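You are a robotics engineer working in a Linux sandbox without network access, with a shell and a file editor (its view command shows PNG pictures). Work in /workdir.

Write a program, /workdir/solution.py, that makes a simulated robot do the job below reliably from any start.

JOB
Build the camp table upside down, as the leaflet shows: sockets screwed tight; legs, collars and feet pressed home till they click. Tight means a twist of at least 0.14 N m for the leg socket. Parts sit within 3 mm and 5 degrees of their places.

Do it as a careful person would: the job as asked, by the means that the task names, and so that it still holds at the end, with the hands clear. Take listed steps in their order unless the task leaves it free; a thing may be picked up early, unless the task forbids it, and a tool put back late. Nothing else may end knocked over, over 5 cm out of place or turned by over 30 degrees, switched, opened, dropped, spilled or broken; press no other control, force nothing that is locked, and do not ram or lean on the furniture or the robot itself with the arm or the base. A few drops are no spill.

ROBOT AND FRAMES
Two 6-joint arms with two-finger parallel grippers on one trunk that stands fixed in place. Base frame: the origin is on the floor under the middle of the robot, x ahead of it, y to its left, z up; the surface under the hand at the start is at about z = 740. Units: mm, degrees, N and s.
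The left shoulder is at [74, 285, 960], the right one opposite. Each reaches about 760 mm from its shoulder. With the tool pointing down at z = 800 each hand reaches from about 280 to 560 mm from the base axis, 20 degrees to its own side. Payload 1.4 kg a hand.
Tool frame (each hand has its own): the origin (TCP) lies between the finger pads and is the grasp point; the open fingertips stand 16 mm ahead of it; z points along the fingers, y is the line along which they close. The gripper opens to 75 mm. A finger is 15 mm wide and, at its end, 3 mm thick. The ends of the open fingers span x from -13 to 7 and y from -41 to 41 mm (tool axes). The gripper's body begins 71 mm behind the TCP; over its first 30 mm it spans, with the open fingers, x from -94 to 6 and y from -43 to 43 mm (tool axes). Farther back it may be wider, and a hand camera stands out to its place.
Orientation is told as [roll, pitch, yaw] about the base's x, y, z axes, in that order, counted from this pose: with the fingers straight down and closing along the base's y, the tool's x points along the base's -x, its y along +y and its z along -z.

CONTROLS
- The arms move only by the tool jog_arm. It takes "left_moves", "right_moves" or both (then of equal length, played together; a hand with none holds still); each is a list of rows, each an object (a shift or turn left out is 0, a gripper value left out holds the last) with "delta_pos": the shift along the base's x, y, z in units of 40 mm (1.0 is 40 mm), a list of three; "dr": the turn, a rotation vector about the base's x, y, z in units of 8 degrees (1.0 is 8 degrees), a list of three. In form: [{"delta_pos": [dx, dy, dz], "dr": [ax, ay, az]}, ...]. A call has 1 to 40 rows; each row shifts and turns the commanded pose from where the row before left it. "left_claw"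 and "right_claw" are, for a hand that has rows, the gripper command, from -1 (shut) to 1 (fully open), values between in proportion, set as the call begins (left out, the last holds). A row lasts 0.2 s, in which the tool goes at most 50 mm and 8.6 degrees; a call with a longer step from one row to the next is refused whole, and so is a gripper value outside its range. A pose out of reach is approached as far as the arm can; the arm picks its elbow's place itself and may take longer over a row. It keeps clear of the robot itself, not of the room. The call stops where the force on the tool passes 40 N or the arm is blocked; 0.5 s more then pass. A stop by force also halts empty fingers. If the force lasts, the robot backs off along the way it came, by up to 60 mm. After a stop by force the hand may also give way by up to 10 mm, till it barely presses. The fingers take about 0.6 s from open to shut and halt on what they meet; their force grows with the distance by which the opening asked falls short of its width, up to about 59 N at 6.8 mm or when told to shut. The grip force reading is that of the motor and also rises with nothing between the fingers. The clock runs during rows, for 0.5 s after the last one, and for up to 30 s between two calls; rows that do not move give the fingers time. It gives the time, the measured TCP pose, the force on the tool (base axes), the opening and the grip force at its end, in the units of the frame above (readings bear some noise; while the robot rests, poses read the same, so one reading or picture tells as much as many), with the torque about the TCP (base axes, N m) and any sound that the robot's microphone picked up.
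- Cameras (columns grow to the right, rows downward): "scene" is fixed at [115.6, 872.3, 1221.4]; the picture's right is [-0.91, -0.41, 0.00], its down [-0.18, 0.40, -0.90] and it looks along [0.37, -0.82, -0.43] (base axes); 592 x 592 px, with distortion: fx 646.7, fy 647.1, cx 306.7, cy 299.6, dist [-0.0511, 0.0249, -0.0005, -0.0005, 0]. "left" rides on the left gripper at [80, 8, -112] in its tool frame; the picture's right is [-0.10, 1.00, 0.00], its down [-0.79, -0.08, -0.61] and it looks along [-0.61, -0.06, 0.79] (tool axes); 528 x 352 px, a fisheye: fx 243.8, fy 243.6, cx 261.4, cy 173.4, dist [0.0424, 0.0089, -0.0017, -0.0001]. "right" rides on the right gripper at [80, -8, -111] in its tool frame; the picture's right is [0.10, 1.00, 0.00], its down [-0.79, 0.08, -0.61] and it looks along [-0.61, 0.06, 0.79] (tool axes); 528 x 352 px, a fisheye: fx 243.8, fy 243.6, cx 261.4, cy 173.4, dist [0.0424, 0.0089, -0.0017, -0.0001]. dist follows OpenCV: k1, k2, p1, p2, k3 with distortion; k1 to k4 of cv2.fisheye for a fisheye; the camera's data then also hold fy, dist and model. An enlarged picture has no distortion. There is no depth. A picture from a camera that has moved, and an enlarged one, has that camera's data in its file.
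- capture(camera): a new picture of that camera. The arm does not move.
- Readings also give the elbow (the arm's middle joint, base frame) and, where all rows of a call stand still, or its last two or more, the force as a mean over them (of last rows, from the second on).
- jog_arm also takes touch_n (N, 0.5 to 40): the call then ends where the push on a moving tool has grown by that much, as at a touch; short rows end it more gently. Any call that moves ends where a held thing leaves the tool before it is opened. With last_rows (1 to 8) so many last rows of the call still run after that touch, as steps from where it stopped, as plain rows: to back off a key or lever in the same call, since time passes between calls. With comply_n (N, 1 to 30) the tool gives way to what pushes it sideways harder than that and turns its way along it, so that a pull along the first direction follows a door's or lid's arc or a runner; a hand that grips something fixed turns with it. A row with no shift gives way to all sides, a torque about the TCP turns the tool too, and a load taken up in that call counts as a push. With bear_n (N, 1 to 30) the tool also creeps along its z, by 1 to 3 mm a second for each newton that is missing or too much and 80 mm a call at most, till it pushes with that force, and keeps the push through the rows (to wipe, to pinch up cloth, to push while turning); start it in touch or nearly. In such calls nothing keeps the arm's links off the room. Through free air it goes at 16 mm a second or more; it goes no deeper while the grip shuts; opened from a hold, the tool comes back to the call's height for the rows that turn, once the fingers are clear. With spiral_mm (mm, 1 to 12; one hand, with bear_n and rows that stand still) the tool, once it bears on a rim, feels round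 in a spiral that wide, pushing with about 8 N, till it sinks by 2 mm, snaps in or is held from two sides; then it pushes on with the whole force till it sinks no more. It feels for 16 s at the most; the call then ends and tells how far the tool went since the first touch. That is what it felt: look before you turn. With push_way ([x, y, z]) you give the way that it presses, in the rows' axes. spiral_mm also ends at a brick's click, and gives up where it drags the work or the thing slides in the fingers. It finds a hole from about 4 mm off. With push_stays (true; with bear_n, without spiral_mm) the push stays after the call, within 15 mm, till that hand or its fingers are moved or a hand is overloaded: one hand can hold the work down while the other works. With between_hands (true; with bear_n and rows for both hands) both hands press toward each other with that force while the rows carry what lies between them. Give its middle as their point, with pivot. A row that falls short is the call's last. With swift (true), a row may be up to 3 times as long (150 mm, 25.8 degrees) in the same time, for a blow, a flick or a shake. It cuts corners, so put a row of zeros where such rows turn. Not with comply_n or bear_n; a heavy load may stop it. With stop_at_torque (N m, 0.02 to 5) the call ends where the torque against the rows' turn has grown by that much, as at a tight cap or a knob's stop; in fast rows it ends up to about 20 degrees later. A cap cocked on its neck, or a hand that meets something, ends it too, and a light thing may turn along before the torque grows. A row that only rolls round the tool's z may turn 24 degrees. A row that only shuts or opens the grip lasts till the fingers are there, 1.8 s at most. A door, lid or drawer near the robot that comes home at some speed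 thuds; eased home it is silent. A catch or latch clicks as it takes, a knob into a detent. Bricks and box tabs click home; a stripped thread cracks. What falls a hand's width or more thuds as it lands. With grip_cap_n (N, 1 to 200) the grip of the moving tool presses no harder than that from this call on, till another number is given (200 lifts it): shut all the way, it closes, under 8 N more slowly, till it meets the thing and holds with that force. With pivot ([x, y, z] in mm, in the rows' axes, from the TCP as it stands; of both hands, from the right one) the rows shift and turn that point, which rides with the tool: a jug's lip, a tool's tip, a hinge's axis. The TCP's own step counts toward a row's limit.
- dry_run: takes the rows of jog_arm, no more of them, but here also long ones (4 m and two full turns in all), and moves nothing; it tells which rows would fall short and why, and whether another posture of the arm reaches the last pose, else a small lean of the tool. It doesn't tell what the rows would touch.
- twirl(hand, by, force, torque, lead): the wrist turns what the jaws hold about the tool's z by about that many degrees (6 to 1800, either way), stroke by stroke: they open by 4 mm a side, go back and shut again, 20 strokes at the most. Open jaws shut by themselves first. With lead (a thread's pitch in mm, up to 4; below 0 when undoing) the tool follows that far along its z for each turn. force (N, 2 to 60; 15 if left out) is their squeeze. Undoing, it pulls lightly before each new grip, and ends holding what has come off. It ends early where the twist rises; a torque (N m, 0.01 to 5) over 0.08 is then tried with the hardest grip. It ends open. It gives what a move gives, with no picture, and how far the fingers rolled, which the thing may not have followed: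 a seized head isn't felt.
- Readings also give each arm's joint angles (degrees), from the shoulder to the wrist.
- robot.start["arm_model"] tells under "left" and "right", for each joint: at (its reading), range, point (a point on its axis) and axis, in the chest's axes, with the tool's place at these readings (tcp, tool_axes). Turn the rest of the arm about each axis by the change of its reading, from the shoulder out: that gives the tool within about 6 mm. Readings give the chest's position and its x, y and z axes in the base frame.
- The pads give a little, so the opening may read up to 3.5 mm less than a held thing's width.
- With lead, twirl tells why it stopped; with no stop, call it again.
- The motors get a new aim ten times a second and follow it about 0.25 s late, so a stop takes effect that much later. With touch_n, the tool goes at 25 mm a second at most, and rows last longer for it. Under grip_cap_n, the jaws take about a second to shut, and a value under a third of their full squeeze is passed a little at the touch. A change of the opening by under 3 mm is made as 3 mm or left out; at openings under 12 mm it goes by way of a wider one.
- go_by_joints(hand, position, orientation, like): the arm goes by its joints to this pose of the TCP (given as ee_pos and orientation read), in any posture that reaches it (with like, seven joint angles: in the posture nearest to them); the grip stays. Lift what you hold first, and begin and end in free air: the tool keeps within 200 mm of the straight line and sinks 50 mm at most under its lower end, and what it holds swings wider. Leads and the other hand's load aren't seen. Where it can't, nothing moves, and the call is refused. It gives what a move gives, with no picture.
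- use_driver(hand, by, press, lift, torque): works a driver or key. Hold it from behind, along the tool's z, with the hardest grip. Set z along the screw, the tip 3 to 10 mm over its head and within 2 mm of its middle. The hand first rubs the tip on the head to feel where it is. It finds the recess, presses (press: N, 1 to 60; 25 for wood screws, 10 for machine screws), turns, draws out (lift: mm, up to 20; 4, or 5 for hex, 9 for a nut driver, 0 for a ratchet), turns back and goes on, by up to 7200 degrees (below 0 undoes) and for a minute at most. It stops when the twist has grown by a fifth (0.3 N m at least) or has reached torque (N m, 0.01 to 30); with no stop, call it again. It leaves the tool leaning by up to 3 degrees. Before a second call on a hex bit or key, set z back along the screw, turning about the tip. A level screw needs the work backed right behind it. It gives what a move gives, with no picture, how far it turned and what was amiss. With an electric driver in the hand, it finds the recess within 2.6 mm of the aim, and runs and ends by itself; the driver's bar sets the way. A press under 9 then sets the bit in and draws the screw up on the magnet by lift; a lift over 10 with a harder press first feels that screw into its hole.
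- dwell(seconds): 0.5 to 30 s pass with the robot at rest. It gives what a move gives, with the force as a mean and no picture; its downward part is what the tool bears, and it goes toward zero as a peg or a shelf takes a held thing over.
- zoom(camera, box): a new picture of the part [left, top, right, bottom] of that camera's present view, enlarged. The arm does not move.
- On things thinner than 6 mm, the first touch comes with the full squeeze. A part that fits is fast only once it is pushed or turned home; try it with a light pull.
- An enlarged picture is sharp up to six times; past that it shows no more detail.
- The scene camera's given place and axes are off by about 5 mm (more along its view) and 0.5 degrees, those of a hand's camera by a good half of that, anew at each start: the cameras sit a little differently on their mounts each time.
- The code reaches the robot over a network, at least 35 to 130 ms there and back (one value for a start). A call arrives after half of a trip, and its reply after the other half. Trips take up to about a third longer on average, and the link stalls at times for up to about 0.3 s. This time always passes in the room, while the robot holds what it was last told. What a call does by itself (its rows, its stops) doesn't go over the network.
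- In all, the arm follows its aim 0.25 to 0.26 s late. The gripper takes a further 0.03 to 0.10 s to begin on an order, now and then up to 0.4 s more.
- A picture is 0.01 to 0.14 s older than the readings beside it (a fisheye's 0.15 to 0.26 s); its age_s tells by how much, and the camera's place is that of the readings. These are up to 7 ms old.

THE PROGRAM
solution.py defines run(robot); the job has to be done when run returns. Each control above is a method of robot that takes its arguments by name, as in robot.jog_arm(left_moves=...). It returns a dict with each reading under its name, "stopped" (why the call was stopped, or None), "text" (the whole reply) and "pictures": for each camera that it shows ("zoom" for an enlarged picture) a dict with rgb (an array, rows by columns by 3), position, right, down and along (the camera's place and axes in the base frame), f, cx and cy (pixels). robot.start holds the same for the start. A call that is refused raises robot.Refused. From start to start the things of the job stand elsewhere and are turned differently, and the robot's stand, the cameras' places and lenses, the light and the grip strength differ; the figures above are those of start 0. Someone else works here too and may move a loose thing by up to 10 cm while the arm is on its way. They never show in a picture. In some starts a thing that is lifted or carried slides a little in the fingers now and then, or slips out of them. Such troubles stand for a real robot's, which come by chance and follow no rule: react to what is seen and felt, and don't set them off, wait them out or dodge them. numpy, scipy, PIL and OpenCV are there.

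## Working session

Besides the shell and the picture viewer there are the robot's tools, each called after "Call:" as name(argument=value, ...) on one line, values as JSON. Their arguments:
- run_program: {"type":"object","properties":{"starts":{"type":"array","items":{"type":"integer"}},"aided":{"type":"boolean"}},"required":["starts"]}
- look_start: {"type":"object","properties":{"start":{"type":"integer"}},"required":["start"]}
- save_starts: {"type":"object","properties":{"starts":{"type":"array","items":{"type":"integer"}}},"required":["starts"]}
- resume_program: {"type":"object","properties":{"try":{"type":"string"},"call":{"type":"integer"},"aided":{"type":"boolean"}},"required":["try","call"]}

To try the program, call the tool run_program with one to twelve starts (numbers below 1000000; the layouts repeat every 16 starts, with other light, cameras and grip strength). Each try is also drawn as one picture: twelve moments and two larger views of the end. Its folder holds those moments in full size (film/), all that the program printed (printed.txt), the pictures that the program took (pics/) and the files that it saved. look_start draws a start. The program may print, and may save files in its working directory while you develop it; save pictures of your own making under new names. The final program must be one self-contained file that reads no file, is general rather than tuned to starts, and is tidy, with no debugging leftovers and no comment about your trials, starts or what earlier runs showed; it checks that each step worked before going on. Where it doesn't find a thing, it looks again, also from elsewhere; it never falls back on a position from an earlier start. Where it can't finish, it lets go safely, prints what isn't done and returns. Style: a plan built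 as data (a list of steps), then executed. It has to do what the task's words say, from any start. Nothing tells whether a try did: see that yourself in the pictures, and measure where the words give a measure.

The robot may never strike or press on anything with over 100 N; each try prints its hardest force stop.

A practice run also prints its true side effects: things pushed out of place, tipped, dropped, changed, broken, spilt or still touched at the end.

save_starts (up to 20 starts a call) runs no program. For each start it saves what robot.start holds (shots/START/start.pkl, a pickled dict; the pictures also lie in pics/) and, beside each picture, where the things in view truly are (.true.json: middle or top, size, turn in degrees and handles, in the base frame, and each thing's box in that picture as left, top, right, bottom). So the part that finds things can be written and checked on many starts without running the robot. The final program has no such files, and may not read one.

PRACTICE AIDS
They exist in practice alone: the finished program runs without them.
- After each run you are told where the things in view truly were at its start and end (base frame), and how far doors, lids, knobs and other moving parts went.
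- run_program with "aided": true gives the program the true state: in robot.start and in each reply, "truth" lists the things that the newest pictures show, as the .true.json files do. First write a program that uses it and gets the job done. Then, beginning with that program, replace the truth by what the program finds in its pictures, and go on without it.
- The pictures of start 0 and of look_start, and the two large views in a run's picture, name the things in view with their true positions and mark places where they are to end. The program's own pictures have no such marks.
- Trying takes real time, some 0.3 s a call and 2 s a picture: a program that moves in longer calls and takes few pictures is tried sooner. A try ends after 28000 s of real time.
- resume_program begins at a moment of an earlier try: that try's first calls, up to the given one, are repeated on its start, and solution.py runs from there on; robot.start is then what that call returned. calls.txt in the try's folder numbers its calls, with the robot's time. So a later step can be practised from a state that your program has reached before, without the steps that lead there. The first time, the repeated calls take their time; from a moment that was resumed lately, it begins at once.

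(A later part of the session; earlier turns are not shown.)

```bash
cd /workdir; W=210 dev/o 030_start46 745 900 all | grep -v "identify" | head -190
```

```text
[745 1453] obs l True tool/top moved [ 0.1 -0. -0.1 0.2 1.1 0.5] top [-15.2 396. 73.1] board [ -0.5 385.8 48.8 752.6]
[745 1453] measure_hold left <long brace left None>
[746 1453] fit long brace [476.1 53.9 968. ] tilt 1.0 q0.72 n103 moved [-1.2 0.3 -0.4 -0. -0.3 2.1]
[747 1454] gauge left <long brace left None> [<leg top 0> <leg top 1>]
[749 1459] obs r True tool/top moved [ 0. -0.1 -0.1 0.5 0.6 -0.2] top [-15.2 396. 73. ] board [ -0.5 385.8 48.8 752.4]
[751 1459] fit leg [442.4 -75.8 935.9] tilt 0.0 q0.82 n129 moved [ 0. 0. -0. -1.5 -1. -0.5]
[751 1459] fit leg [511.6 176.7 935.8] tilt 0.0 q0.78 n107 moved [ 0. 0. 0. -0.6 0.5 -0.7]
[751 1459] fit long brace [478.7 52.5 944.3] tilt 5.7 q0.77 n251 moved [ 1.6 5.4 -0.5 0.7 2.4 -6.3]
[751 1459] sd [ 1.9 5.8 2.4 11.9 5.2 9.7] eyes [-307. -189. 185.] [-308. -191. 185.]
[753 1464] obs r True tool/top moved [ 0.2 -0.2 -0. 0.5 0.3 1.1] top [-15.2 396. 73. ] board [ -0.5 385.8 48.8 752.4]
[755 1464] fit leg [442.4 -75.8 936. ] tilt 0.0 q0.82 n129 moved [ 0. 0. -0. -1.5 -1. -0.5]
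[755 1464] fit leg [511.6 176.7 935.8] tilt 0.0 q0.78 n107 moved [ 0. 0. 0. -0.6 0.5 -0.7]
[755 1464] fit leg [445.4 -76.7 936.7] tilt 0.0 q0.59 n81 moved [-0. -0. 0. 1.5 -2. 0.3]
[755 1464] fit leg [512.1 176. 937. ] tilt 0.0 q0.43 n116 moved [-0. -0. -0. -0.1 -0.1 0.5]
[755 1464] fit long brace [475.7 51.3 944.9] tilt 6.5 q0.60 n546 moved [ 1.6 6.2 -1. -2.2 1.4 -5.8]
[755 1464] sd [1.3 4.7 0.6 2.5 2.1 4.9] eyes [-304. -188. 184.] [-305. -189. 185.] [-159. -294. 70.] [-158. -296. 69.]
[755 1464] fit long brace [476.7 46.5 949.6] tilt 1.9 q0.29 n544 moved [ 2. 0.2 1.5 -1. -2.5 -1. ]
[755 1464] sd [2.1 7.8 0.9 3.2 2.8 5. ] eyes [-305. -183. 180.] [-306. -185. 180.] [-160. -289. 65.] [-159. -291. 65.]
[755 1464] fit long brace [478.4 53.9 949.5] tilt 7.6 q0.46 n557 moved [ 2. 5.5 0.4 0.2 3.1 -1.2]
[755 1464] sd [1.3 4.1 1.3 3.3 2.3 5.2] eyes [-306. -191. 180.] [-307. -192. 180.] [-162. -297. 65.] [-160. -298. 65.]
[755 1464] fit long brace [478.2 50.3 950.5] tilt 7.5 q0.23 n462 moved [ 0.2 0.7 -1.1 0.7 2.2 -0.2]
[755 1464] sd [2. 6. 1.3 3.9 3.3 5. ] eyes [-306. -187. 179.] [-307. -188. 179.] [-162. -293. 64.] [-160. -295. 64.]
[755 1464] fit long brace [478.4 52.8 951.4] tilt 7.5 q0.29 n604 moved [-0.5 0.2 1.5 -0.1 1.1 0.6]
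[755 1464] sd [1.7 7.5 1.8 3.9 2.7 5.4] eyes [-306. -189. 178.] [-307. -191. 178.] [-162. -296. 63.] [-160. -297. 63.]
[755 1464] = [[0.1 0. ]
[759 1473] . settle [476. 50.4 960.8] lag [ 0.1 0.1 -0.3 -0.8 -0.7 -1.3] F [-4.2 4.3 -0.5] Mz -0.07 w 7.0
[760 1474] seek [475.3 49.9 955.4] [[443.9 -74.8 936.4]
[761 1475] . seek [478.4 48.8 958.8] lag [ 0.4 1.4 -0.3 -3.2 1.1 -6.8] F [-1.9 0.9 3.9] Mz -0.02 w 7.0
[762 1476] . seek [478.4 48.7 958.9] lag [ 0.5 1.8 -0.3 -6. 2. -8.7] F [0. 1. 2.4] Mz 0.04 w 7.0
[763 1477] . seek [477.9 48.6 958.8] lag [ 0.8 2.6 -0.3 -8.2 3. -10.3] F [0.3 0.4 5. ] Mz 0.0 w 7.0
[764 1478] . seek [477.4 48.4 958.8] lag [ 1. 3.4 -0.4 -10.2 4.2 -12. ] F [ 1.1 -2.2 5.9] Mz 0.06 w 7.0
[765 1479] . seek [477.4 48.4 958.8] lag [ 1.2 4. -0.3 -12.5 5.1 -13.6] F [1.3 0.4 3.9] Mz 0.07 w 7.0
[766 1480] . seek [477.7 48.9 958.8] lag [ 1.3 4.4 -0.4 -13.5 5.5 -13.5] F [ 1.3 -1.2 4.9] Mz 0.07 w 7.0
[767 1481] . seek [476.1 50.7 959.1] lag [ 1.5 4.5 -0.3 -14.1 4.8 -13.7] F [ 2.7 -2.8 3.6] Mz 0.04 w 7.0
[768 1482] . seek [474.8 48.8 958.7] lag [ 1.2 4.3 -0.4 -12.8 5. -13.3] F [-1. 1.5 4.2] Mz 0.0 w 7.0
[769 1483] . seek [475. 50.5 958.4] lag [ 1.4 3.9 -0.5 -12.1 5.5 -13.1] F [-0.5 -1.4 3.4] Mz 0.14 w 7.0
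[770 1484] . seek [474. 49. 958.4] lag [ 1.5 4. -0.5 -12.5 5.6 -13.1] F [ 0.5 -1. 3. ] Mz 0.05 w 7.0
[771 1485] . seek [474.9 50.3 958.3] lag [ 1.4 3.7 -0.8 -10.4 4.7 -13. ] F [-0.8 -0.5 2.3] Mz 0.13 w 7.0
[772 1486] . seek [474.3 50.5 958.2] lag [ 1.6 3.8 -0.8 -11.4 5.9 -12.8] F [ 0.6 -1.5 3.7] Mz 0.17 w 7.0
[773 1487] . seek [473.8 49.1 957.8] lag [ 1.4 3.4 -0.7 -9.8 4.2 -12.5] F [-1.5 0.1 3.7] Mz 0.09 w 7.0
[773 1487] = False
[774 1488] . ease [474.3 48.5 959.1] lag [ 0. 0.3 -0.2 -0.5 0.6 -1.3] F [-0.2 0.4 1. ] Mz -0.01 w 7.0
[776 1490] gauge left <long brace left None> [<leg top 0> <leg top 1>]
[778 1501] obs r True tool/top moved [ 0.1 -0.1 -0.4 -1.1 2.7 0.1] top [-15. 396.5 70.7] board [ -0.5 385.8 48.8 752.4]
[780 1501] fit leg [445.4 -75.9 936.2] tilt 0.0 q0.79 n140 moved [ 0. 0. 0. 0.4 1. -0.2]
[780 1501] fit leg [511. 174.9 935.5] tilt 0.0 q0.77 n81 moved [ 0. 0. -0. -1.2 0.7 -0.9]
[780 1501] fit long brace [478.7 50.6 960.7] tilt 1.1 q0.83 n236 moved [ 0.7 0.6 2.6 1.1 -0.2 -1.5]
[780 1501] sd [ 3.7 6.2 4.3 10.4 9.1 10.3] eyes [-253. -263. 173.] [-252. -263. 174.]
[782 1515] obs r True tool/top moved [-0.1 0.1 0.1 -0.5 2.4 0. ] top [-14.8 395.9 69.1] board [ -0.5 385.8 48.9 752.3]
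[784 1515] fit leg [445.2 -76.1 936.3] tilt 0.0 q0.80 n141 moved [ 0. 0. -0. 0.5 2.3 0. ]
[784 1515] fit leg [510.4 174.1 935.7] tilt 0.0 q0.79 n81 moved [ 0. -0. -0. -0.9 1.1 -0.7]
[784 1515] fit leg [446.1 -77.4 936.5] tilt 0.0 q0.76 n115 moved [ 0. -0. -0. 1.4 1. 0.2]
[784 1515] fit leg [510.8 174.9 936.5] tilt 0.0 q0.73 n112 moved [-0. -0. -0. -0.6 1.9 0.2]
[784 1515] fit long brace [475.9 49.1 959.3] tilt 1.9 q0.49 n461 moved [-0.3 1.9 -0.2 -1.6 -1.6 -2.8]
[784 1515] sd [1.3 3.4 2. 4.9 2. 5. ] eyes [-250. -263. 175.] [-249. -262. 175.] [-328. -90. 27.] [-326. -91. 27.]
[784 1515] fit long brace [477.8 48.5 958. ] tilt 1.9 q0.51 n462 moved [ 3.3 0.9 0.8 0.6 -0.9 -4.1]
[784 1515] sd [1.2 3.3 1. 3.5 1.7 5. ] eyes [-252. -262. 176.] [-251. -261. 176.] [-330. -90. 28.] [-328. -91. 28.]
[784 1515] fit long brace [476.2 49.8 962.9] tilt 2.1 q0.68 n448 moved [-1.8 1.6 2.3 -1.6 -2.2 0.6]
[784 1515] sd [1.2 3.5 1.6 4.5 1.8 5. ] eyes [-251. -264. 171.] [-249. -262. 172.] [-328. -91. 23.] [-326. -92. 23.]
[784 1515] fit long brace [478. 49. 962.5] tilt 7.6 q0.25 n380 moved [ 0. 0.8 -0.3 1.1 0.8 0.4]
[784 1515] sd [3.4 9.7 2.2 6.2 3.8 5.3] eyes [-253. -263. 171.] [-251. -262. 172.] [-330. -90. 23.] [-328. -91. 23.]
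[784 1515] fit long brace [479.1 54.2 963.4] tilt 6.6 q0.35 n448 moved [-0.9 2.3 3.2 1. 0.9 0.9]
[784 1515] sd [2.4 9.1 2.8 6.3 2.8 5.4] eyes [-254. -268. 170.] [-252. -267. 171.] [-331. -95. 22.] [-329. -96. 22.]
[784 1515] = [[0.2 0. ]
[788 1523] seek [476.4 48.1 954.5] [[444.7 -78.3 936.3]
[789 1524] . seek [477.9 49.5 957.4] lag [ 0.3 1.2 -0.1 -1.6 -1.4 -6.3] F [-0.2 -1.3 6.4] Mz -0.08 w 7.0
[790 1525] . seek [476.8 47.3 957.5] lag [ 0.3 1.8 0.1 -2.5 0.2 -8.3] F [-1.6 1.3 4.3] Mz -0.09 w 7.0
[791 1526] . seek [478.2 49.1 957.6] lag [ 0.3 2.1 -0. -5.1 -0.8 -10.3] F [ 0.2 -1.5 5.5] Mz -0.04 w 7.0
[792 1527] . seek [476.5 46.8 957.1] lag [ 0.3 2.6 0.3 -5.5 1.2 -11.6] F [ 0.6 -0.9 6.6] Mz -0.11 w 7.0
[793 1528] . seek [477.1 48.1 956.7] lag [ 0.3 3. 0.3 -7.4 0.8 -13. ] F [ 0.7 -0.7 6.6] Mz -0.14 w 7.0
[794 1530] . seek [477.4 48.4 956.6] lag [ 0.3 2.9 0.3 -7.5 0.5 -12.9] F [-1.2 0.9 4. ] Mz -0.09 w 7.0
[795 1530] . seek [476.9 47.5 956.9] lag [ 0.3 3.1 0.6 -8.4 1.8 -13.1] F [ 0.5 -0.6 5.5] Mz -0.09 w 7.0
[796 1532] . seek [476.7 47. 956.6] lag [ 0.3 3.2 0.7 -8.1 1.5 -12.8] F [-0.6 1.5 4.4] Mz -0.13 w 7.0
[797 1533] . seek [477.5 49. 956.9] lag [ 0.3 3.3 0.7 -8.5 1.6 -13. ] F [ 1.2 -1.3 4.5] Mz -0.05 w 7.0
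[798 1534] . seek [476.7 47.8 956.8] lag [ 0.4 3.3 0.9 -10.1 1.2 -12.9] F [-0.3 0. 3.1] Mz -0.15 w 7.0
[799 1535] . seek [477.7 48.6 956.4] lag [ 0.3 2.9 0.9 -8.7 0.4 -12.6] F [-2. 1.2 3.9] Mz -0.13 w 7.0
[800 1536] . seek [476.7 47.7 956.6] lag [ 0.6 3.2 0.9 -10.7 2.7 -12.7] F [ 0.3 -0.8 4.5] Mz -0.19 w 7.0
[801 1537] . seek [475.9 46. 952.3] lag [ 0.1 2.4 1.1 -9.4 1.9 -8.5] F [0. 0.9 3.5] Mz -0.24 w 7.0
[801 1537] = False
[802 1538] . ease [477.1 47.2 953. ] lag [-0.1 0. 0.1 -1.2 -1.2 -0.6] F [-2. 1.9 0.5] Mz -0.13 w 7.0
[805 1541] gauge left <long brace left None> [<leg top 0> <leg top 1>]
[807 1549] obs r True tool/top moved [-0. -0.1 -0.1 -0. 1. -0. ] top [-14.8 396.3 68. ] board [ -0.5 385.8 48.8 752.3]
[809 1549] fit leg [444.4 -77.8 937.2] tilt 0.0 q0.81 n138 moved [-0. -0. -0. -0.8 1.6 0.9]
[809 1549] fit leg [510.8 172.9 935.1] tilt 0.0 q0.79 n108 moved [-0. -0. 0. -1. 1. -1.2]
[809 1549] fit long brace [478.5 46. 957.9] tilt 3.9 q0.72 n244 moved [ 3.3 2.2 1.5 1.6 -0.4 -2.1]
[809 1549] sd [ 3.5 6.2 5.5 12.9 6. 9.9] eyes [-312. -190. 170.] [-312. -189. 173.]
[809 1549] fit long brace [477.2 47.3 961.2] tilt 2.4 q0.37 n215 moved [ 1.8 -0.3 -2.7 0.7 2. 1.2]
[809 1549] sd [ 4.6 9.8 6.1 16.2 9.1 10.9] eyes [-310. -191. 167.] [-310. -191. 169.]
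[809 1549] fit long brace [478.1 46.8 957.2] tilt 4.0 q0.65 n265 moved [ 0.1 2.8 0.9 0.8 -0.8 -2.8]
[809 1549] sd [ 3. 6.3 4.5 11.7 5.4 9.2] eyes [-311. -191. 171.] [-311. -190. 173.]
[809 1549] fit long brace [475.1 43.3 958.6] tilt 5.7 q0.24 n242 moved [ 1.8 -1.4 -0.8 -1. -0.8 -1.6]
[809 1549] sd [ 4.1 9.9 5.5 16.7 9.1 10.8] eyes [-308. -187. 170.] [-308. -187. 172.]
[809 1549] fit long brace [479.2 46.8 960.4] tilt 5.3 q0.66 n234 moved [-1.8 3.4 -0.6 1.6 -1.9 0.3]
[809 1549] sd [ 3.3 6.6 4.9 12.4 5.4 9.5] eyes [-312. -191. 168.] [-312. -190. 170.]
[811 1557] obs r True tool/top moved [ 0. 0. 0. -0. -0.1 0.1] top [-14.8 396.4 68.2] board [ -0.5 385.8 48.8 752.3]
[813 1557] fit leg [444.5 -77.8 937.1] tilt 0.0 q0.81 n138 moved [-0. -0. -0. -0.7 1.5 0.8]
[813 1557] fit leg [510.8 172.9 935.2] tilt 0.0 q0.79 n108 moved [-0. -0. 0. -1. 0.8 -1.1]
[813 1557] fit leg [443.9 -77.5 936. ] tilt 0.0 q0.70 n73 moved [-0. -0. -0. -1.3 1.7 -0.3]
[813 1557] fit leg [509.7 173.2 935.9] tilt 0.0 q0.41 n116 moved [-0. -0. 0. -2.1 1.1 -0.3]
[813 1557] fit long brace [479.8 45.2 956.9] tilt 4.8 q0.63 n570 moved [ 3.1 3.5 0.2 2.9 -1.2 -2.9]
[813 1557] sd [1.1 3.5 1. 2.9 2.2 4.9] eyes [-313. -189. 171.] [-313. -188. 173.] [-161. -291. 60.] [-160. -291. 60.]
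[813 1557] fit long brace [474.5 44.4 958.1] tilt 4.5 q0.23 n567 moved [ 0.1 0.9 1.1 -2.1 -0.8 -1.8]
[813 1557] sd [1.7 5.8 1.4 4.3 3.6 5. ] eyes [-308. -188. 170.] [-307. -188. 172.] [-156. -291. 59.] [-155. -290. 59.]
[813 1557] fit long brace [479.9 45.2 956.8] tilt 4.4 q0.67 n577 moved [-0.6 4.2 -1.2 2.7 -2.4 -3.1]
[813 1557] sd [1. 3.5 0.9 2.8 2.2 4.9] eyes [-313. -189. 172.] [-313. -189. 174.] [-162. -292. 60.] [-161. -291. 60.]
[813 1557] fit long brace [474.9 40.1 958.5] tilt 6.0 q0.23 n508 moved [ 1.9 -0.2 -0.3 -1.3 -4.1 -1.6]
[813 1557] sd [2.3 6.3 1.9 5.3 3.8 5.2] eyes [-308. -184. 170.] [-308. -183. 172.] [-156. -286. 58.] [-156. -286. 59.]
[813 1557] fit long brace [474.1 46.6 963. ] tilt 5.5 q0.46 n621 moved [-2.3 -1.7 -0.1 -3.5 -2.2 3. ]
[813 1557] sd [1.6 6.2 1.6 3.7 2.3 5.3] eyes [-307. -190. 165.] [-307. -190. 167.] [-156. -293. 54.] [-155. -292. 54.]
[813 1557] = [[0.1 0. ]
[816 1565] seek [472.7 49.4 957.1] [[445.2 -79.2 936.3]
[817 1566] . seek [473.7 49.3 958. ] lag [-0.2 0.4 0.2 -1. 0.1 -4.4] F [-0.4 -0.4 3.2] Mz 0.06 w 7.0
[818 1567] . seek [474.2 50. 957.5] lag [-0.2 1.1 0.2 -3.2 -0.1 -5.9] F [-1. 0.3 0.6] Mz -0.01 w 7.0
[819 1568] . seek [474.4 49.8 957.5] lag [-0.2 1.6 0.1 -5.4 0.1 -7.8] F [-0.2 -0.3 1.5] Mz 0.0 w 7.0
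[820 1569] . seek [473.3 49.3 957.1] lag [-0.3 2. 0.3 -6.5 0.8 -9.4] F [0.3 0.3 1.7] Mz -0.02 w 7.0
[821 1570] . seek [472.9 49.4 956.6] lag [ -0.2 2.7 0.5 -7.8 1.1 -10.9] F [ 1.2 -2.4 2.3] Mz 0.01 w 7.0
[822 1571] . seek [473.4 50.4 956.6] lag [ -0.4 2.3 0.5 -7.8 0.1 -10.9] F [-0.3 0.9 1.4] Mz 0.0 w 7.0
[823 1572] . seek [472.6 49.3 957.3] lag [ -0.3 2.7 0.7 -8.2 1.1 -11.6] F [ 1.5 -0.6 1.4] Mz -0.03 w 7.0
[824 1573] . seek [472.6 48.6 957. ] lag [ -0.4 2.3 0.5 -7.8 0.7 -11.2] F [-0.2 0.9 1.2] Mz -0.07 w 7.0
[825 1574] . seek [472.6 51. 957.4] lag [ -0.1 2.7 0.6 -7.2 0.4 -11.6] F [ 1.2 -0.9 2.2] Mz 0.03 w 7.0
[826 1575] . seek [471. 49.8 957.3] lag [ -0.1 2.5 0.4 -7.1 -0.5 -11.5] F [-0.8 -0.3 1.7] Mz -0.04 w 7.0
[827 1576] . seek [472.6 49.8 956.4] lag [ -0.5 2. 0.4 -5.3 -0.8 -10.8] F [-2.7 0.4 0.4] Mz -0.02 w 7.0
[828 1577] . seek [472.1 50.1 957.2] lag [ -0.2 2.6 0.1 -6.7 0.4 -11.5] F [ 1.5 -1.8 2.3] Mz -0.02 w 7.0
[829 1578] . seek [471.6 48.4 956. ] lag [ -0.6 2.1 0.1 -5.2 -1.1 -10.4] F [-0.6 1.8 2. ] Mz -0.04 w 7.0
[829 1578] = False
[830 1579] . ease [471.7 49.2 957.4] lag [-0.3 0.2 0.1 -0.2 -0.8 -1.4] F [-1. 1.4 -0.8] Mz 0.0 w 7.0
[831 1580] SETBACK the long brace didn't go on
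[831 1580] FAILED _perform2 long brace/0 the long brace didn't go on
[831 1580] recover
[831 1580] free_hand left
[832 1581] . ease [473.1 49.7 980.8] lag [0. 0. 0. 0. 0. 0.] F [ 0.2 0. -0.6] Mz 0.01 w 7.0
[833 1583] put_away left <long brace left None>
[833 1583] place left <long brace left None> S[388.5 375.8 759.3]t0
[836 1592] obs l True tool/top moved [-0. -0. -0.3 2.1 -4. 0.2] top [-14.6 396.6 72.5] board [ -0.5 385.8 48.9 752.3]
[836 1592] measure_hold left <long brace left None>
[837 1592] fit long brace [389.6 368.7 814.5] tilt 5.1 q0.47 n107 moved [-0.1 -5. -2.8 0. 0.1 -0.2]
[841 1597] lower [386.9 369.3 780.3] -1
[842 1598] . slide [389.1 369.7 785. ] lag [-0.3 0.3 0.1 -2.3 -0.5 -6.7] F [-0.8 0. 8.9] Mz 0.11 w 6.6
[843 1599] . slide [389.7 369.8 784.5] lag [-0.4 0.5 0.2 -2.9 -0.6 -9.2] F [-1.8 -0.2 11.1] Mz 0.02 w 6.6
[843 1599] = 4.23
[843 1599] = [386.9 369.3 780.3]
[843 1599] release left <long brace left None> [388.5 375.9 759.3]
[844 1600] . ease [388.9 370.3 785.7] lag [-0.2 -0.3 0.1 0.8 -0.5 -1.2] F [0.3 0.9 2.1] Mz 0.04 w 6.6
[845 1601] . grip [387.4 368.6 784.9] lag [ 0.4 -0.7 -0. 2.4 1.2 -0.4] F [0.1 0.5 0.7] Mz 0.03 w 20.6
[846 1603] CHECKPOINT cp09 pics 227 cpu 535
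[846 1603] perform long brace/2
[846 1603] thread long brace/2
[846 1603] deliver long brace/2
[846 1603] route long brace [388.5 375.9 764.3] [M(left ga0+ w7 [-0. 0. 14.] S[314.4 94. 861.3]t0)] 0s
[846 1603] grasp <long brace board None> M(left ga0+ w7 [-0. 0. 14.] S[314.4 94. 861.3]t0)
[847 1604] . grip [377.8 348. 810.2] lag [ 1.3 -2.7 0.5 11.5 4.6 6.6] F [-0.3 0.2 0.6] Mz 0.0 w 20.6
[849 1606] obs l True tool/top moved [ 0.1 -0.1 0.3 -0.9 0. 0.5] top [-15.1 395.5 72.9] board [ -0.5 385.9 48.7 752.2]
[849 1606] remeasure left <long brace board None>
[850 1606] refit long brace [387.3 379.1 764.4] tilt 0.6 q0.57 v0.7 moved [-0.1 -0.6 -0.9 -1.3 3.4 0.2]
[850 1606] = True
[853 1611] . grip [385. 378.5 771.6] lag [ 0. -0.1 -0.4 1.3 0.5 1.3] F [-0.2 -0.4 0.8] Mz 0.16 w 7.3
[854 1613] place left <long brace left None> S[314.4 94. 861.3]t0
[856 1620] obs l True tool/top moved [ 0.2 -0.1 -0.3 -1.1 2.3 -0.2] top [-14.8 396.6 71.9] board [ -0.4 385.7 48.7 752.2]
[856 1620] measure_hold left <long brace left None>
[857 1620] fit long brace [314.7 97.8 967.6] tilt 7.7 q0.82 n104 moved [ 7.1 -1.9 -0.5 0.2 -0.1 5.8]
[859 1622] gauge left <long brace left None> [<leg top 2> <leg top 3>]
[862 1628] obs r True tool/top moved [ 0.2 -0.1 -0. 0.1 0.8 0.5] top [-14.8 396.9 71.7] board [ -0.4 385.6 48.7 752.2]
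[864 1628] fit leg [280.6 -33.4 936.4] tilt 0.0 q0.79 n137 moved [ 0. 0. -0. -0.9 -1.1 0.2]
[864 1628] fit leg [347.2 218.9 934.6] tilt 0.0 q0.61 n109 moved [-0. -0. 0. -0.7 -0.2 -1.6]
[864 1628] fit long brace [315.6 89.4 947.4] tilt 1.0 q0.50 n304 moved [-1.2 1. 0.7 -0.6 -4.7 -1.8]
[864 1628] sd [ 2.3 9. 1.2 7.3 11.4 7.8] eyes [-156. -280. 94.] [-157. -281. 96.]
[864 1628] fit long brace [314.9 90.9 949.5] tilt 3.4 q0.45 n278 moved [ 0.2 -1.8 -0.6 -1.2 -2.7 0.2]
[864 1628] sd [ 2. 8.4 1.3 7.8 12.1 7.7] eyes [-156. -281. 92.] [-156. -282. 94.]
[864 1628] fit long brace [316.8 96.9 950.2] tilt 1.7 q0.40 n300 moved [-2.8 0.5 2. 0.4 2.3 0.9]
[864 1628] sd [ 2.4 10.6 1.5 8.4 13.5 8. ] eyes [-158. -287. 92.] [-158. -288. 93.]
[864 1628] fit long brace [316.6 93.2 948.4] tilt 8.4 q0.22 n260 moved [-0.8 0.7 0.2 0.6 0.1 -0.9]
[864 1628] sd [ 2.5 9.7 1.9 10.3 17.4 8.4] eyes [-157. -284. 93.] [-158. -285. 95.]
[864 1628] fit long brace [318.1 95.6 947.6] tilt 7.4 q0.26 n316 moved [-1.3 -0.5 1.3 1.6 0.5 -1.7]
[864 1628] sd [ 2.7 11.2 1.9 8.2 12.8 8.2] eyes [-159. -286. 94.] [-159. -287. 96.]
[866 1634] obs r True tool/top moved [ 0.2 -0.1 -0.2 1.3 0.5 0.3] top [-14.8 396.8 71.5] board [ -0.4 385.5 48.7 752.2]
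[868 1634] fit leg [280.6 -33.4 936.4] tilt 0.0 q0.79 n137 moved [ 0. 0. -0. -0.8 -1. 0.3]
[868 1634] fit leg [347.2 218.8 934.6] tilt 0.0 q0.61 n109 moved [-0. -0. 0. -0.7 -0.1 -1.5]
[868 1634] fit leg [280.5 -32.6 936.4] tilt 0.0 q0.87 n144 moved [ 0. 0. 0. -0.9 -0.2 0.2]
[868 1634] fit leg [346.6 218.7 936.2] tilt 0.0 q0.87 n116 moved [-0. -0. 0. -1.3 -0.2 0. ]
[868 1634] fit long brace [314.8 92.5 950.2] tilt 0.6 q0.43 n579 moved [-0.1 -0.1 0.6 -1.2 -1.6 1.1]
[868 1634] sd [1.7 6.3 0.7 2.5 2.1 4.8] eyes [-156. -283. 92.] [-156. -284. 93.] [-256. -154. 149.] [-256. -154. 150.]
[868 1634] fit long brace [315.9 91.9 948.1] tilt 4.8 q0.46 n573 moved [ 0.4 -4.3 -0.3 0. -1.7 -1. ]
[868 1634] sd [1.7 7.5 0.7 2.4 2. 4.8] eyes [-157. -283. 94.] [-157. -283. 95.] [-257. -153. 152.] [-257. -153. 152.]
[868 1634] fit long brace [317.5 92.7 950.7] tilt 2.1 q0.40 n564 moved [-2.8 -0.2 0.7 1.4 -1.9 1.6]
[868 1634] sd [1.9 7. 0.8 2.4 2.2 4.9] eyes [-158. -283. 91.] [-158. -284. 93.] [-259. -154. 149.] [-258. -154. 149.]
[868 1634] fit long brace [319.2 94.5 948.1] tilt 8.3 q0.24 n518 moved [-0.9 -1. -0.3 3.5 1.5 -1. ]
[868 1634] sd [2.1 7.3 1.3 2.7 2.3 4.8] eyes [-160. -285. 94.] [-160. -286. 95.] [-260. -156. 151.] [-260. -156. 152.]
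[868 1634] fit long brace [316.4 95.7 949.1] tilt 9.0 q0.21 n579 moved [ 0.5 -0. 2.2 0.2 0.5 -0. ]
[868 1634] sd [2.1 9.7 1.8 5.7 6.8 6. ] eyes [-157. -286. 93.] [-157. -287. 94.] [-258. -157. 150.] [-257. -157. 151.]
[870 1645] obs r True tool/top moved [ 0. -0.1 0.1 0.3 0.1 0.2] top [-14.8 396.6 71.5] board [ -0.4 385.5 48.7 752.1]
```

```bash
cd /workdir; ls runs/030_start46/dbg | grep -E "^07[45]|^078" | head -60; cat src/b_shapes.py
```

```text
0746_measure_hold_longbrace_60_0.jpg
0751_anchored_leg_61_0.jpg
0751_anchored_leg_62_0.jpg
0751_gauge_longbrace_63_0.jpg
0751_gauge_longbrace_63_1.jpg
0755_anchored_leg_64_0.jpg
0755_anchored_leg_65_0.jpg
0755_anchored_leg_66_0.jpg
0755_anchored_leg_67_0.jpg
0755_gauge_longbrace_68_0.jpg
0755_gauge_longbrace_68_1.jpg
0755_gauge_longbrace_68_2.jpg
0755_gauge_longbrace_68_3.jpg
0755_gauge_longbrace_69_0.jpg
0755_gauge_longbrace_69_1.jpg
0755_gauge_longbrace_69_2.jpg
0755_gauge_longbrace_69_3.jpg
0755_gauge_longbrace_70_0.jpg
0755_gauge_longbrace_70_1.jpg
0755_gauge_longbrace_70_2.jpg
0755_gauge_longbrace_70_3.jpg
0755_gauge_longbrace_71_0.jpg
0755_gauge_longbrace_71_1.jpg
0755_gauge_longbrace_71_2.jpg
0755_gauge_longbrace_71_3.jpg
0755_gauge_longbrace_72_0.jpg
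0755_gauge_longbrace_72_1.jpg
0755_gauge_longbrace_72_2.jpg
0755_gauge_longbrace_72_3.jpg
0780_anchored_leg_73_0.jpg
0780_anchored_leg_74_0.jpg
0780_gauge_longbrace_75_0.jpg
0780_gauge_longbrace_75_1.jpg
0784_anchored_leg_76_0.jpg
0784_anchored_leg_77_0.jpg
0784_anchored_leg_78_0.jpg
0784_anchored_leg_79_0.jpg
0784_gauge_longbrace_80_0.jpg
0784_gauge_longbrace_80_1.jpg
0784_gauge_longbrace_80_2.jpg
0784_gauge_longbrace_80_3.jpg
0784_gauge_longbrace_81_0.jpg
0784_gauge_longbrace_81_1.jpg
0784_gauge_longbrace_81_2.jpg
0784_gauge_longbrace_81_3.jpg
0784_gauge_longbrace_82_0.jpg
0784_gauge_longbrace_82_1.jpg
0784_gauge_longbrace_82_2.jpg
0784_gauge_longbrace_82_3.jpg
0784_gauge_longbrace_83_0.jpg
0784_gauge_longbrace_83_1.jpg
0784_gauge_longbrace_83_2.jpg
0784_gauge_longbrace_83_3.jpg
0784_gauge_longbrace_84_0.jpg
0784_gauge_longbrace_84_1.jpg
0784_gauge_longbrace_84_2.jpg
0784_gauge_longbrace_84_3.jpg
# ---------------------------------------------------------------- the kit and the hands

# Heights are counted from the board's face, places from the middle of the board or the top.
BOARD_HALF, BOARD_THICK = np.array([155.0, 418.5]), 11.0
BOARD_HEIGHT = 740 + BOARD_THICK
TABLE_LOW, TABLE_HIGH = np.array([-200.0, -620.0]), np.array([450.0, 620.0])
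TOP_HALF, TOP_THICK = np.array([115.0, 160.0]), 6.0
STOCK = {"socket": 4, "leg": 4, "long brace": 2, "short brace": 2, "collar": 4, "foot": 4}
TOPPINGS = ("collar", "foot")
CORNERS = [(85.0, -130.0), (85.0, 130.0), (-85.0, -130.0), (-85.0, 130.0)]
CUPS = [(115.0, -212.0 - 57 * k) for k in range(4)]
CRADLES = [("short brace", 211.0), ("short brace", 269.0), ("long brace", 327.0), ("long brace", 385.0)]
LEAFLET = (shift(170, 0, -BOARD_THICK) @ spin(EY, 25), (0, -235, 0), (200, 235, 340))
RING = np.stack([np.cos(np.arange(48) * math.pi / 24), np.sin(np.arange(48) * math.pi / 24)], -1)


def lathe(material, profile, frame=np.eye(4)):
    """Convex pieces (material, vertices) of a turned shape given as (radius, height) pairs."""
    rings = [carry(frame, np.c_[r * RING, np.full(len(RING), z)]) for r, z in profile]
    return [(material, np.vstack(pair)) for pair in zip(rings, rings[1:])]


def block(low, high):
    return np.array(list(itertools.product(*zip(low, high))), float)


@dataclass
class Shape:
    """Convex pieces for vision, cylinders for collisions, and what matters for gripping it.

    The bands (from, to, diameter) lie along z; in a brace, whose eyes lie a rod's length to each
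    side, along x. The tilts are those in which it rests on a level surface.
    """
    pieces: list
    cylinders: list
    height: float
    bands: list = ()
    rod: float = 0.0
    symmetries: np.ndarray = field(default_factory=lambda: spin(UP, np.arange(0, 360, 10)))
    tilts: tuple = (0,)
    squeeze: float = 200.0

    @property
    def middle(self):
        return np.array([0, 0, self.height / 2])

    @property
    def long(self):
        return self.rod > 0 or self.height > 50

    @property
    def mouth(self):
        return self.height * UP

    @property
    def vertices(self):
        return np.vstack([vertices for _, vertices in self.pieces])


def turned(profiles, steps, bands=(), **more):
    pieces = [piece for material, profile in profiles for piece in lathe(material, profile)]
    cylinders = [((0, 0, low), (0, 0, high), diameter / 2) for low, high, diameter in steps]
    return Shape(pieces, cylinders, steps[-1][1], bands or steps, **more)


def brace_shape(half):
    pieces = lathe("steel", [(3.5, z) for z in np.linspace(25 - half, half - 25, 5)], shift(z=5) @ spin(EY, 90))
    cylinders = [((25 - half, 0, 5), (half - 25, 0, 5), 3.5)]
    for end in (-1, 1):
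        pieces += lathe("dark", [(11.3, 0), (12, 0.7), (12, 9.3), (11.3, 10)], shift(x=end * half))
        pieces.append(("dark", block((end * (half - 25), -5, 0.5), (end * (half - 11), 5, 9.5))))
        cylinders.append(((end * half, 0, 0), (end * half, 0, 10), 12))
        cylinders.append(((end * (half - 25), 0, 5), (end * (half - 11), 0, 5), 6))
    return Shape(pieces, cylinders, 10, [(26 - half, half - 26, 7)], half, spin(UP, [0, 180]))


SHAPES = {
    "socket": turned([("dark", [(14.85, 0), (14.85, 14), (12, 20.3), (12, 39.4), (11.5, 40)])],
                     [(0, 16, 30), (16, 20, 27), (20, 40, 24)], [(0, 14, 30), (20, 40, 24)], tilts=(0, 96.4, 180)),
    "leg": turned([("orange", [(6.5, 0), (8, 1.5), (8, 45), (8, 87.5), (7.5, 88)]),
                   ("steel", [(6, 88), (6, 125), (6, 158), (4.5, 160)])],
                  [(0, 88, 16), (88, 160, 12)], tilts=(90,)),
    "collar": turned([("blue", [(10.4, 0), (11, 0.6), (11, 11.4), (10.4, 12)])], [(0, 12, 22)], tilts=(0, 90)),
    "foot": turned([("rubber", [(10.1, 0), (10.1, 12.6), (11.5, 17.6), (11.5, 21)]), ("cap", [(11.5, 21), (9.8, 22.7)])],
                   [(0, 14, 20.2), (14, 22.7, 23)], [(0, 12.6, 20.2), (15.5, 22, 23)], tilts=(0, 85.4, 180), squeeze=6),
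    "long brace": brace_shape(130),
    "short brace": brace_shape(85),
    "stud": turned([("steel", [(3.9, 0), (3.9, 9.8), (2.8, 11.2)])], [(0, 11.2, 8)]),
    "cup": turned([("steel", [(13, 0), (13, 22)])], [(0, 22, 26)]),
}


def resting(kind, tilt, heading, at):
    """The pose of a part that rests at this tilt, its middle over a point of a level surface."""
    shape = SHAPES[kind]
    frame = spin(UP, heading) @ spin(EY, tilt) @ shift(*-shape.middle)
    return moved(frame, at - UP * carry(frame, shape.vertices)[:, 2].min())


# Cross sections of a finger from its tip back: z, least x, and its thickness at the front and back edges.
FINGER = [(16, -5.6, 2.7, 2.7), (-11.4, -25.4, 7.6, 5), (-35, -39.3, 17.2, 10), (-53, -68, 25, 18), (-63, -94, 26, 22)]
EYE = pose(rotation(-37.6 * EY) @ rotation(90 * UP), (80, 0, -112))
CAMERA_BODY = block((7, -22, -140), (105, 22, -105))


def finger_pieces(width, sections=FINGER):
    """Both fingers as convex pieces in the tool frame."""
    rings = [np.array([(7, 0, z), (x, 0, z), (7, front, z), (x, back, z)]) + [0, width / 2, 0]
             for z, x, front, back in sections]
    return [np.vstack(pair) * [1, side, 1] for side in (1, -1) for pair in zip(rings, rings[1:])]


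def hand_pieces(width):
    half = max(45, width / 2 + 26)
    body = [block((-94, -half, -74), (7, half, -63)), block((-94, -43, -101), (7, 43, -74))]
    body += [vertices for _, vertices in lathe("dark", [(31, -200), (31, -101)], shift(x=-TOOL_OFFSET))]
    return finger_pieces(width) + body


# How far above the top's face the parts belong, and how far they slide onto what they are put on.
LEG_FLOOR = 18.0
SEATS = {"socket": 0, "leg": LEG_FLOOR, "long brace": LEG_FLOOR + 85, "short brace": LEG_FLOOR + 95,
         "collar": LEG_FLOOR + 106, "foot": LEG_FLOOR + 146}
TRAVEL = {kind: {"socket": 11.2, "leg": 40}.get(kind, LEG_FLOOR + 160) - seat for kind, seat in SEATS.items()}


def supports_of(kind, slot):
    """The kinds and slots of what a part is put on."""
    slots = [slot, slot + (1 if kind == "long brace" else 2)] if SHAPES[kind].rod else [slot]
    return [({"socket": "stud", "leg": "socket"}.get(kind, "leg"), k) for k in slots]


def home(kind, slot):
    x, y = CORNERS[slot]
    height = TOP_THICK + SEATS[kind]
    if kind == "long brace":
        return shift(x, 0, height) @ spin(UP, 90)
    return shift(x * (kind != "short brace"), y, height)
```

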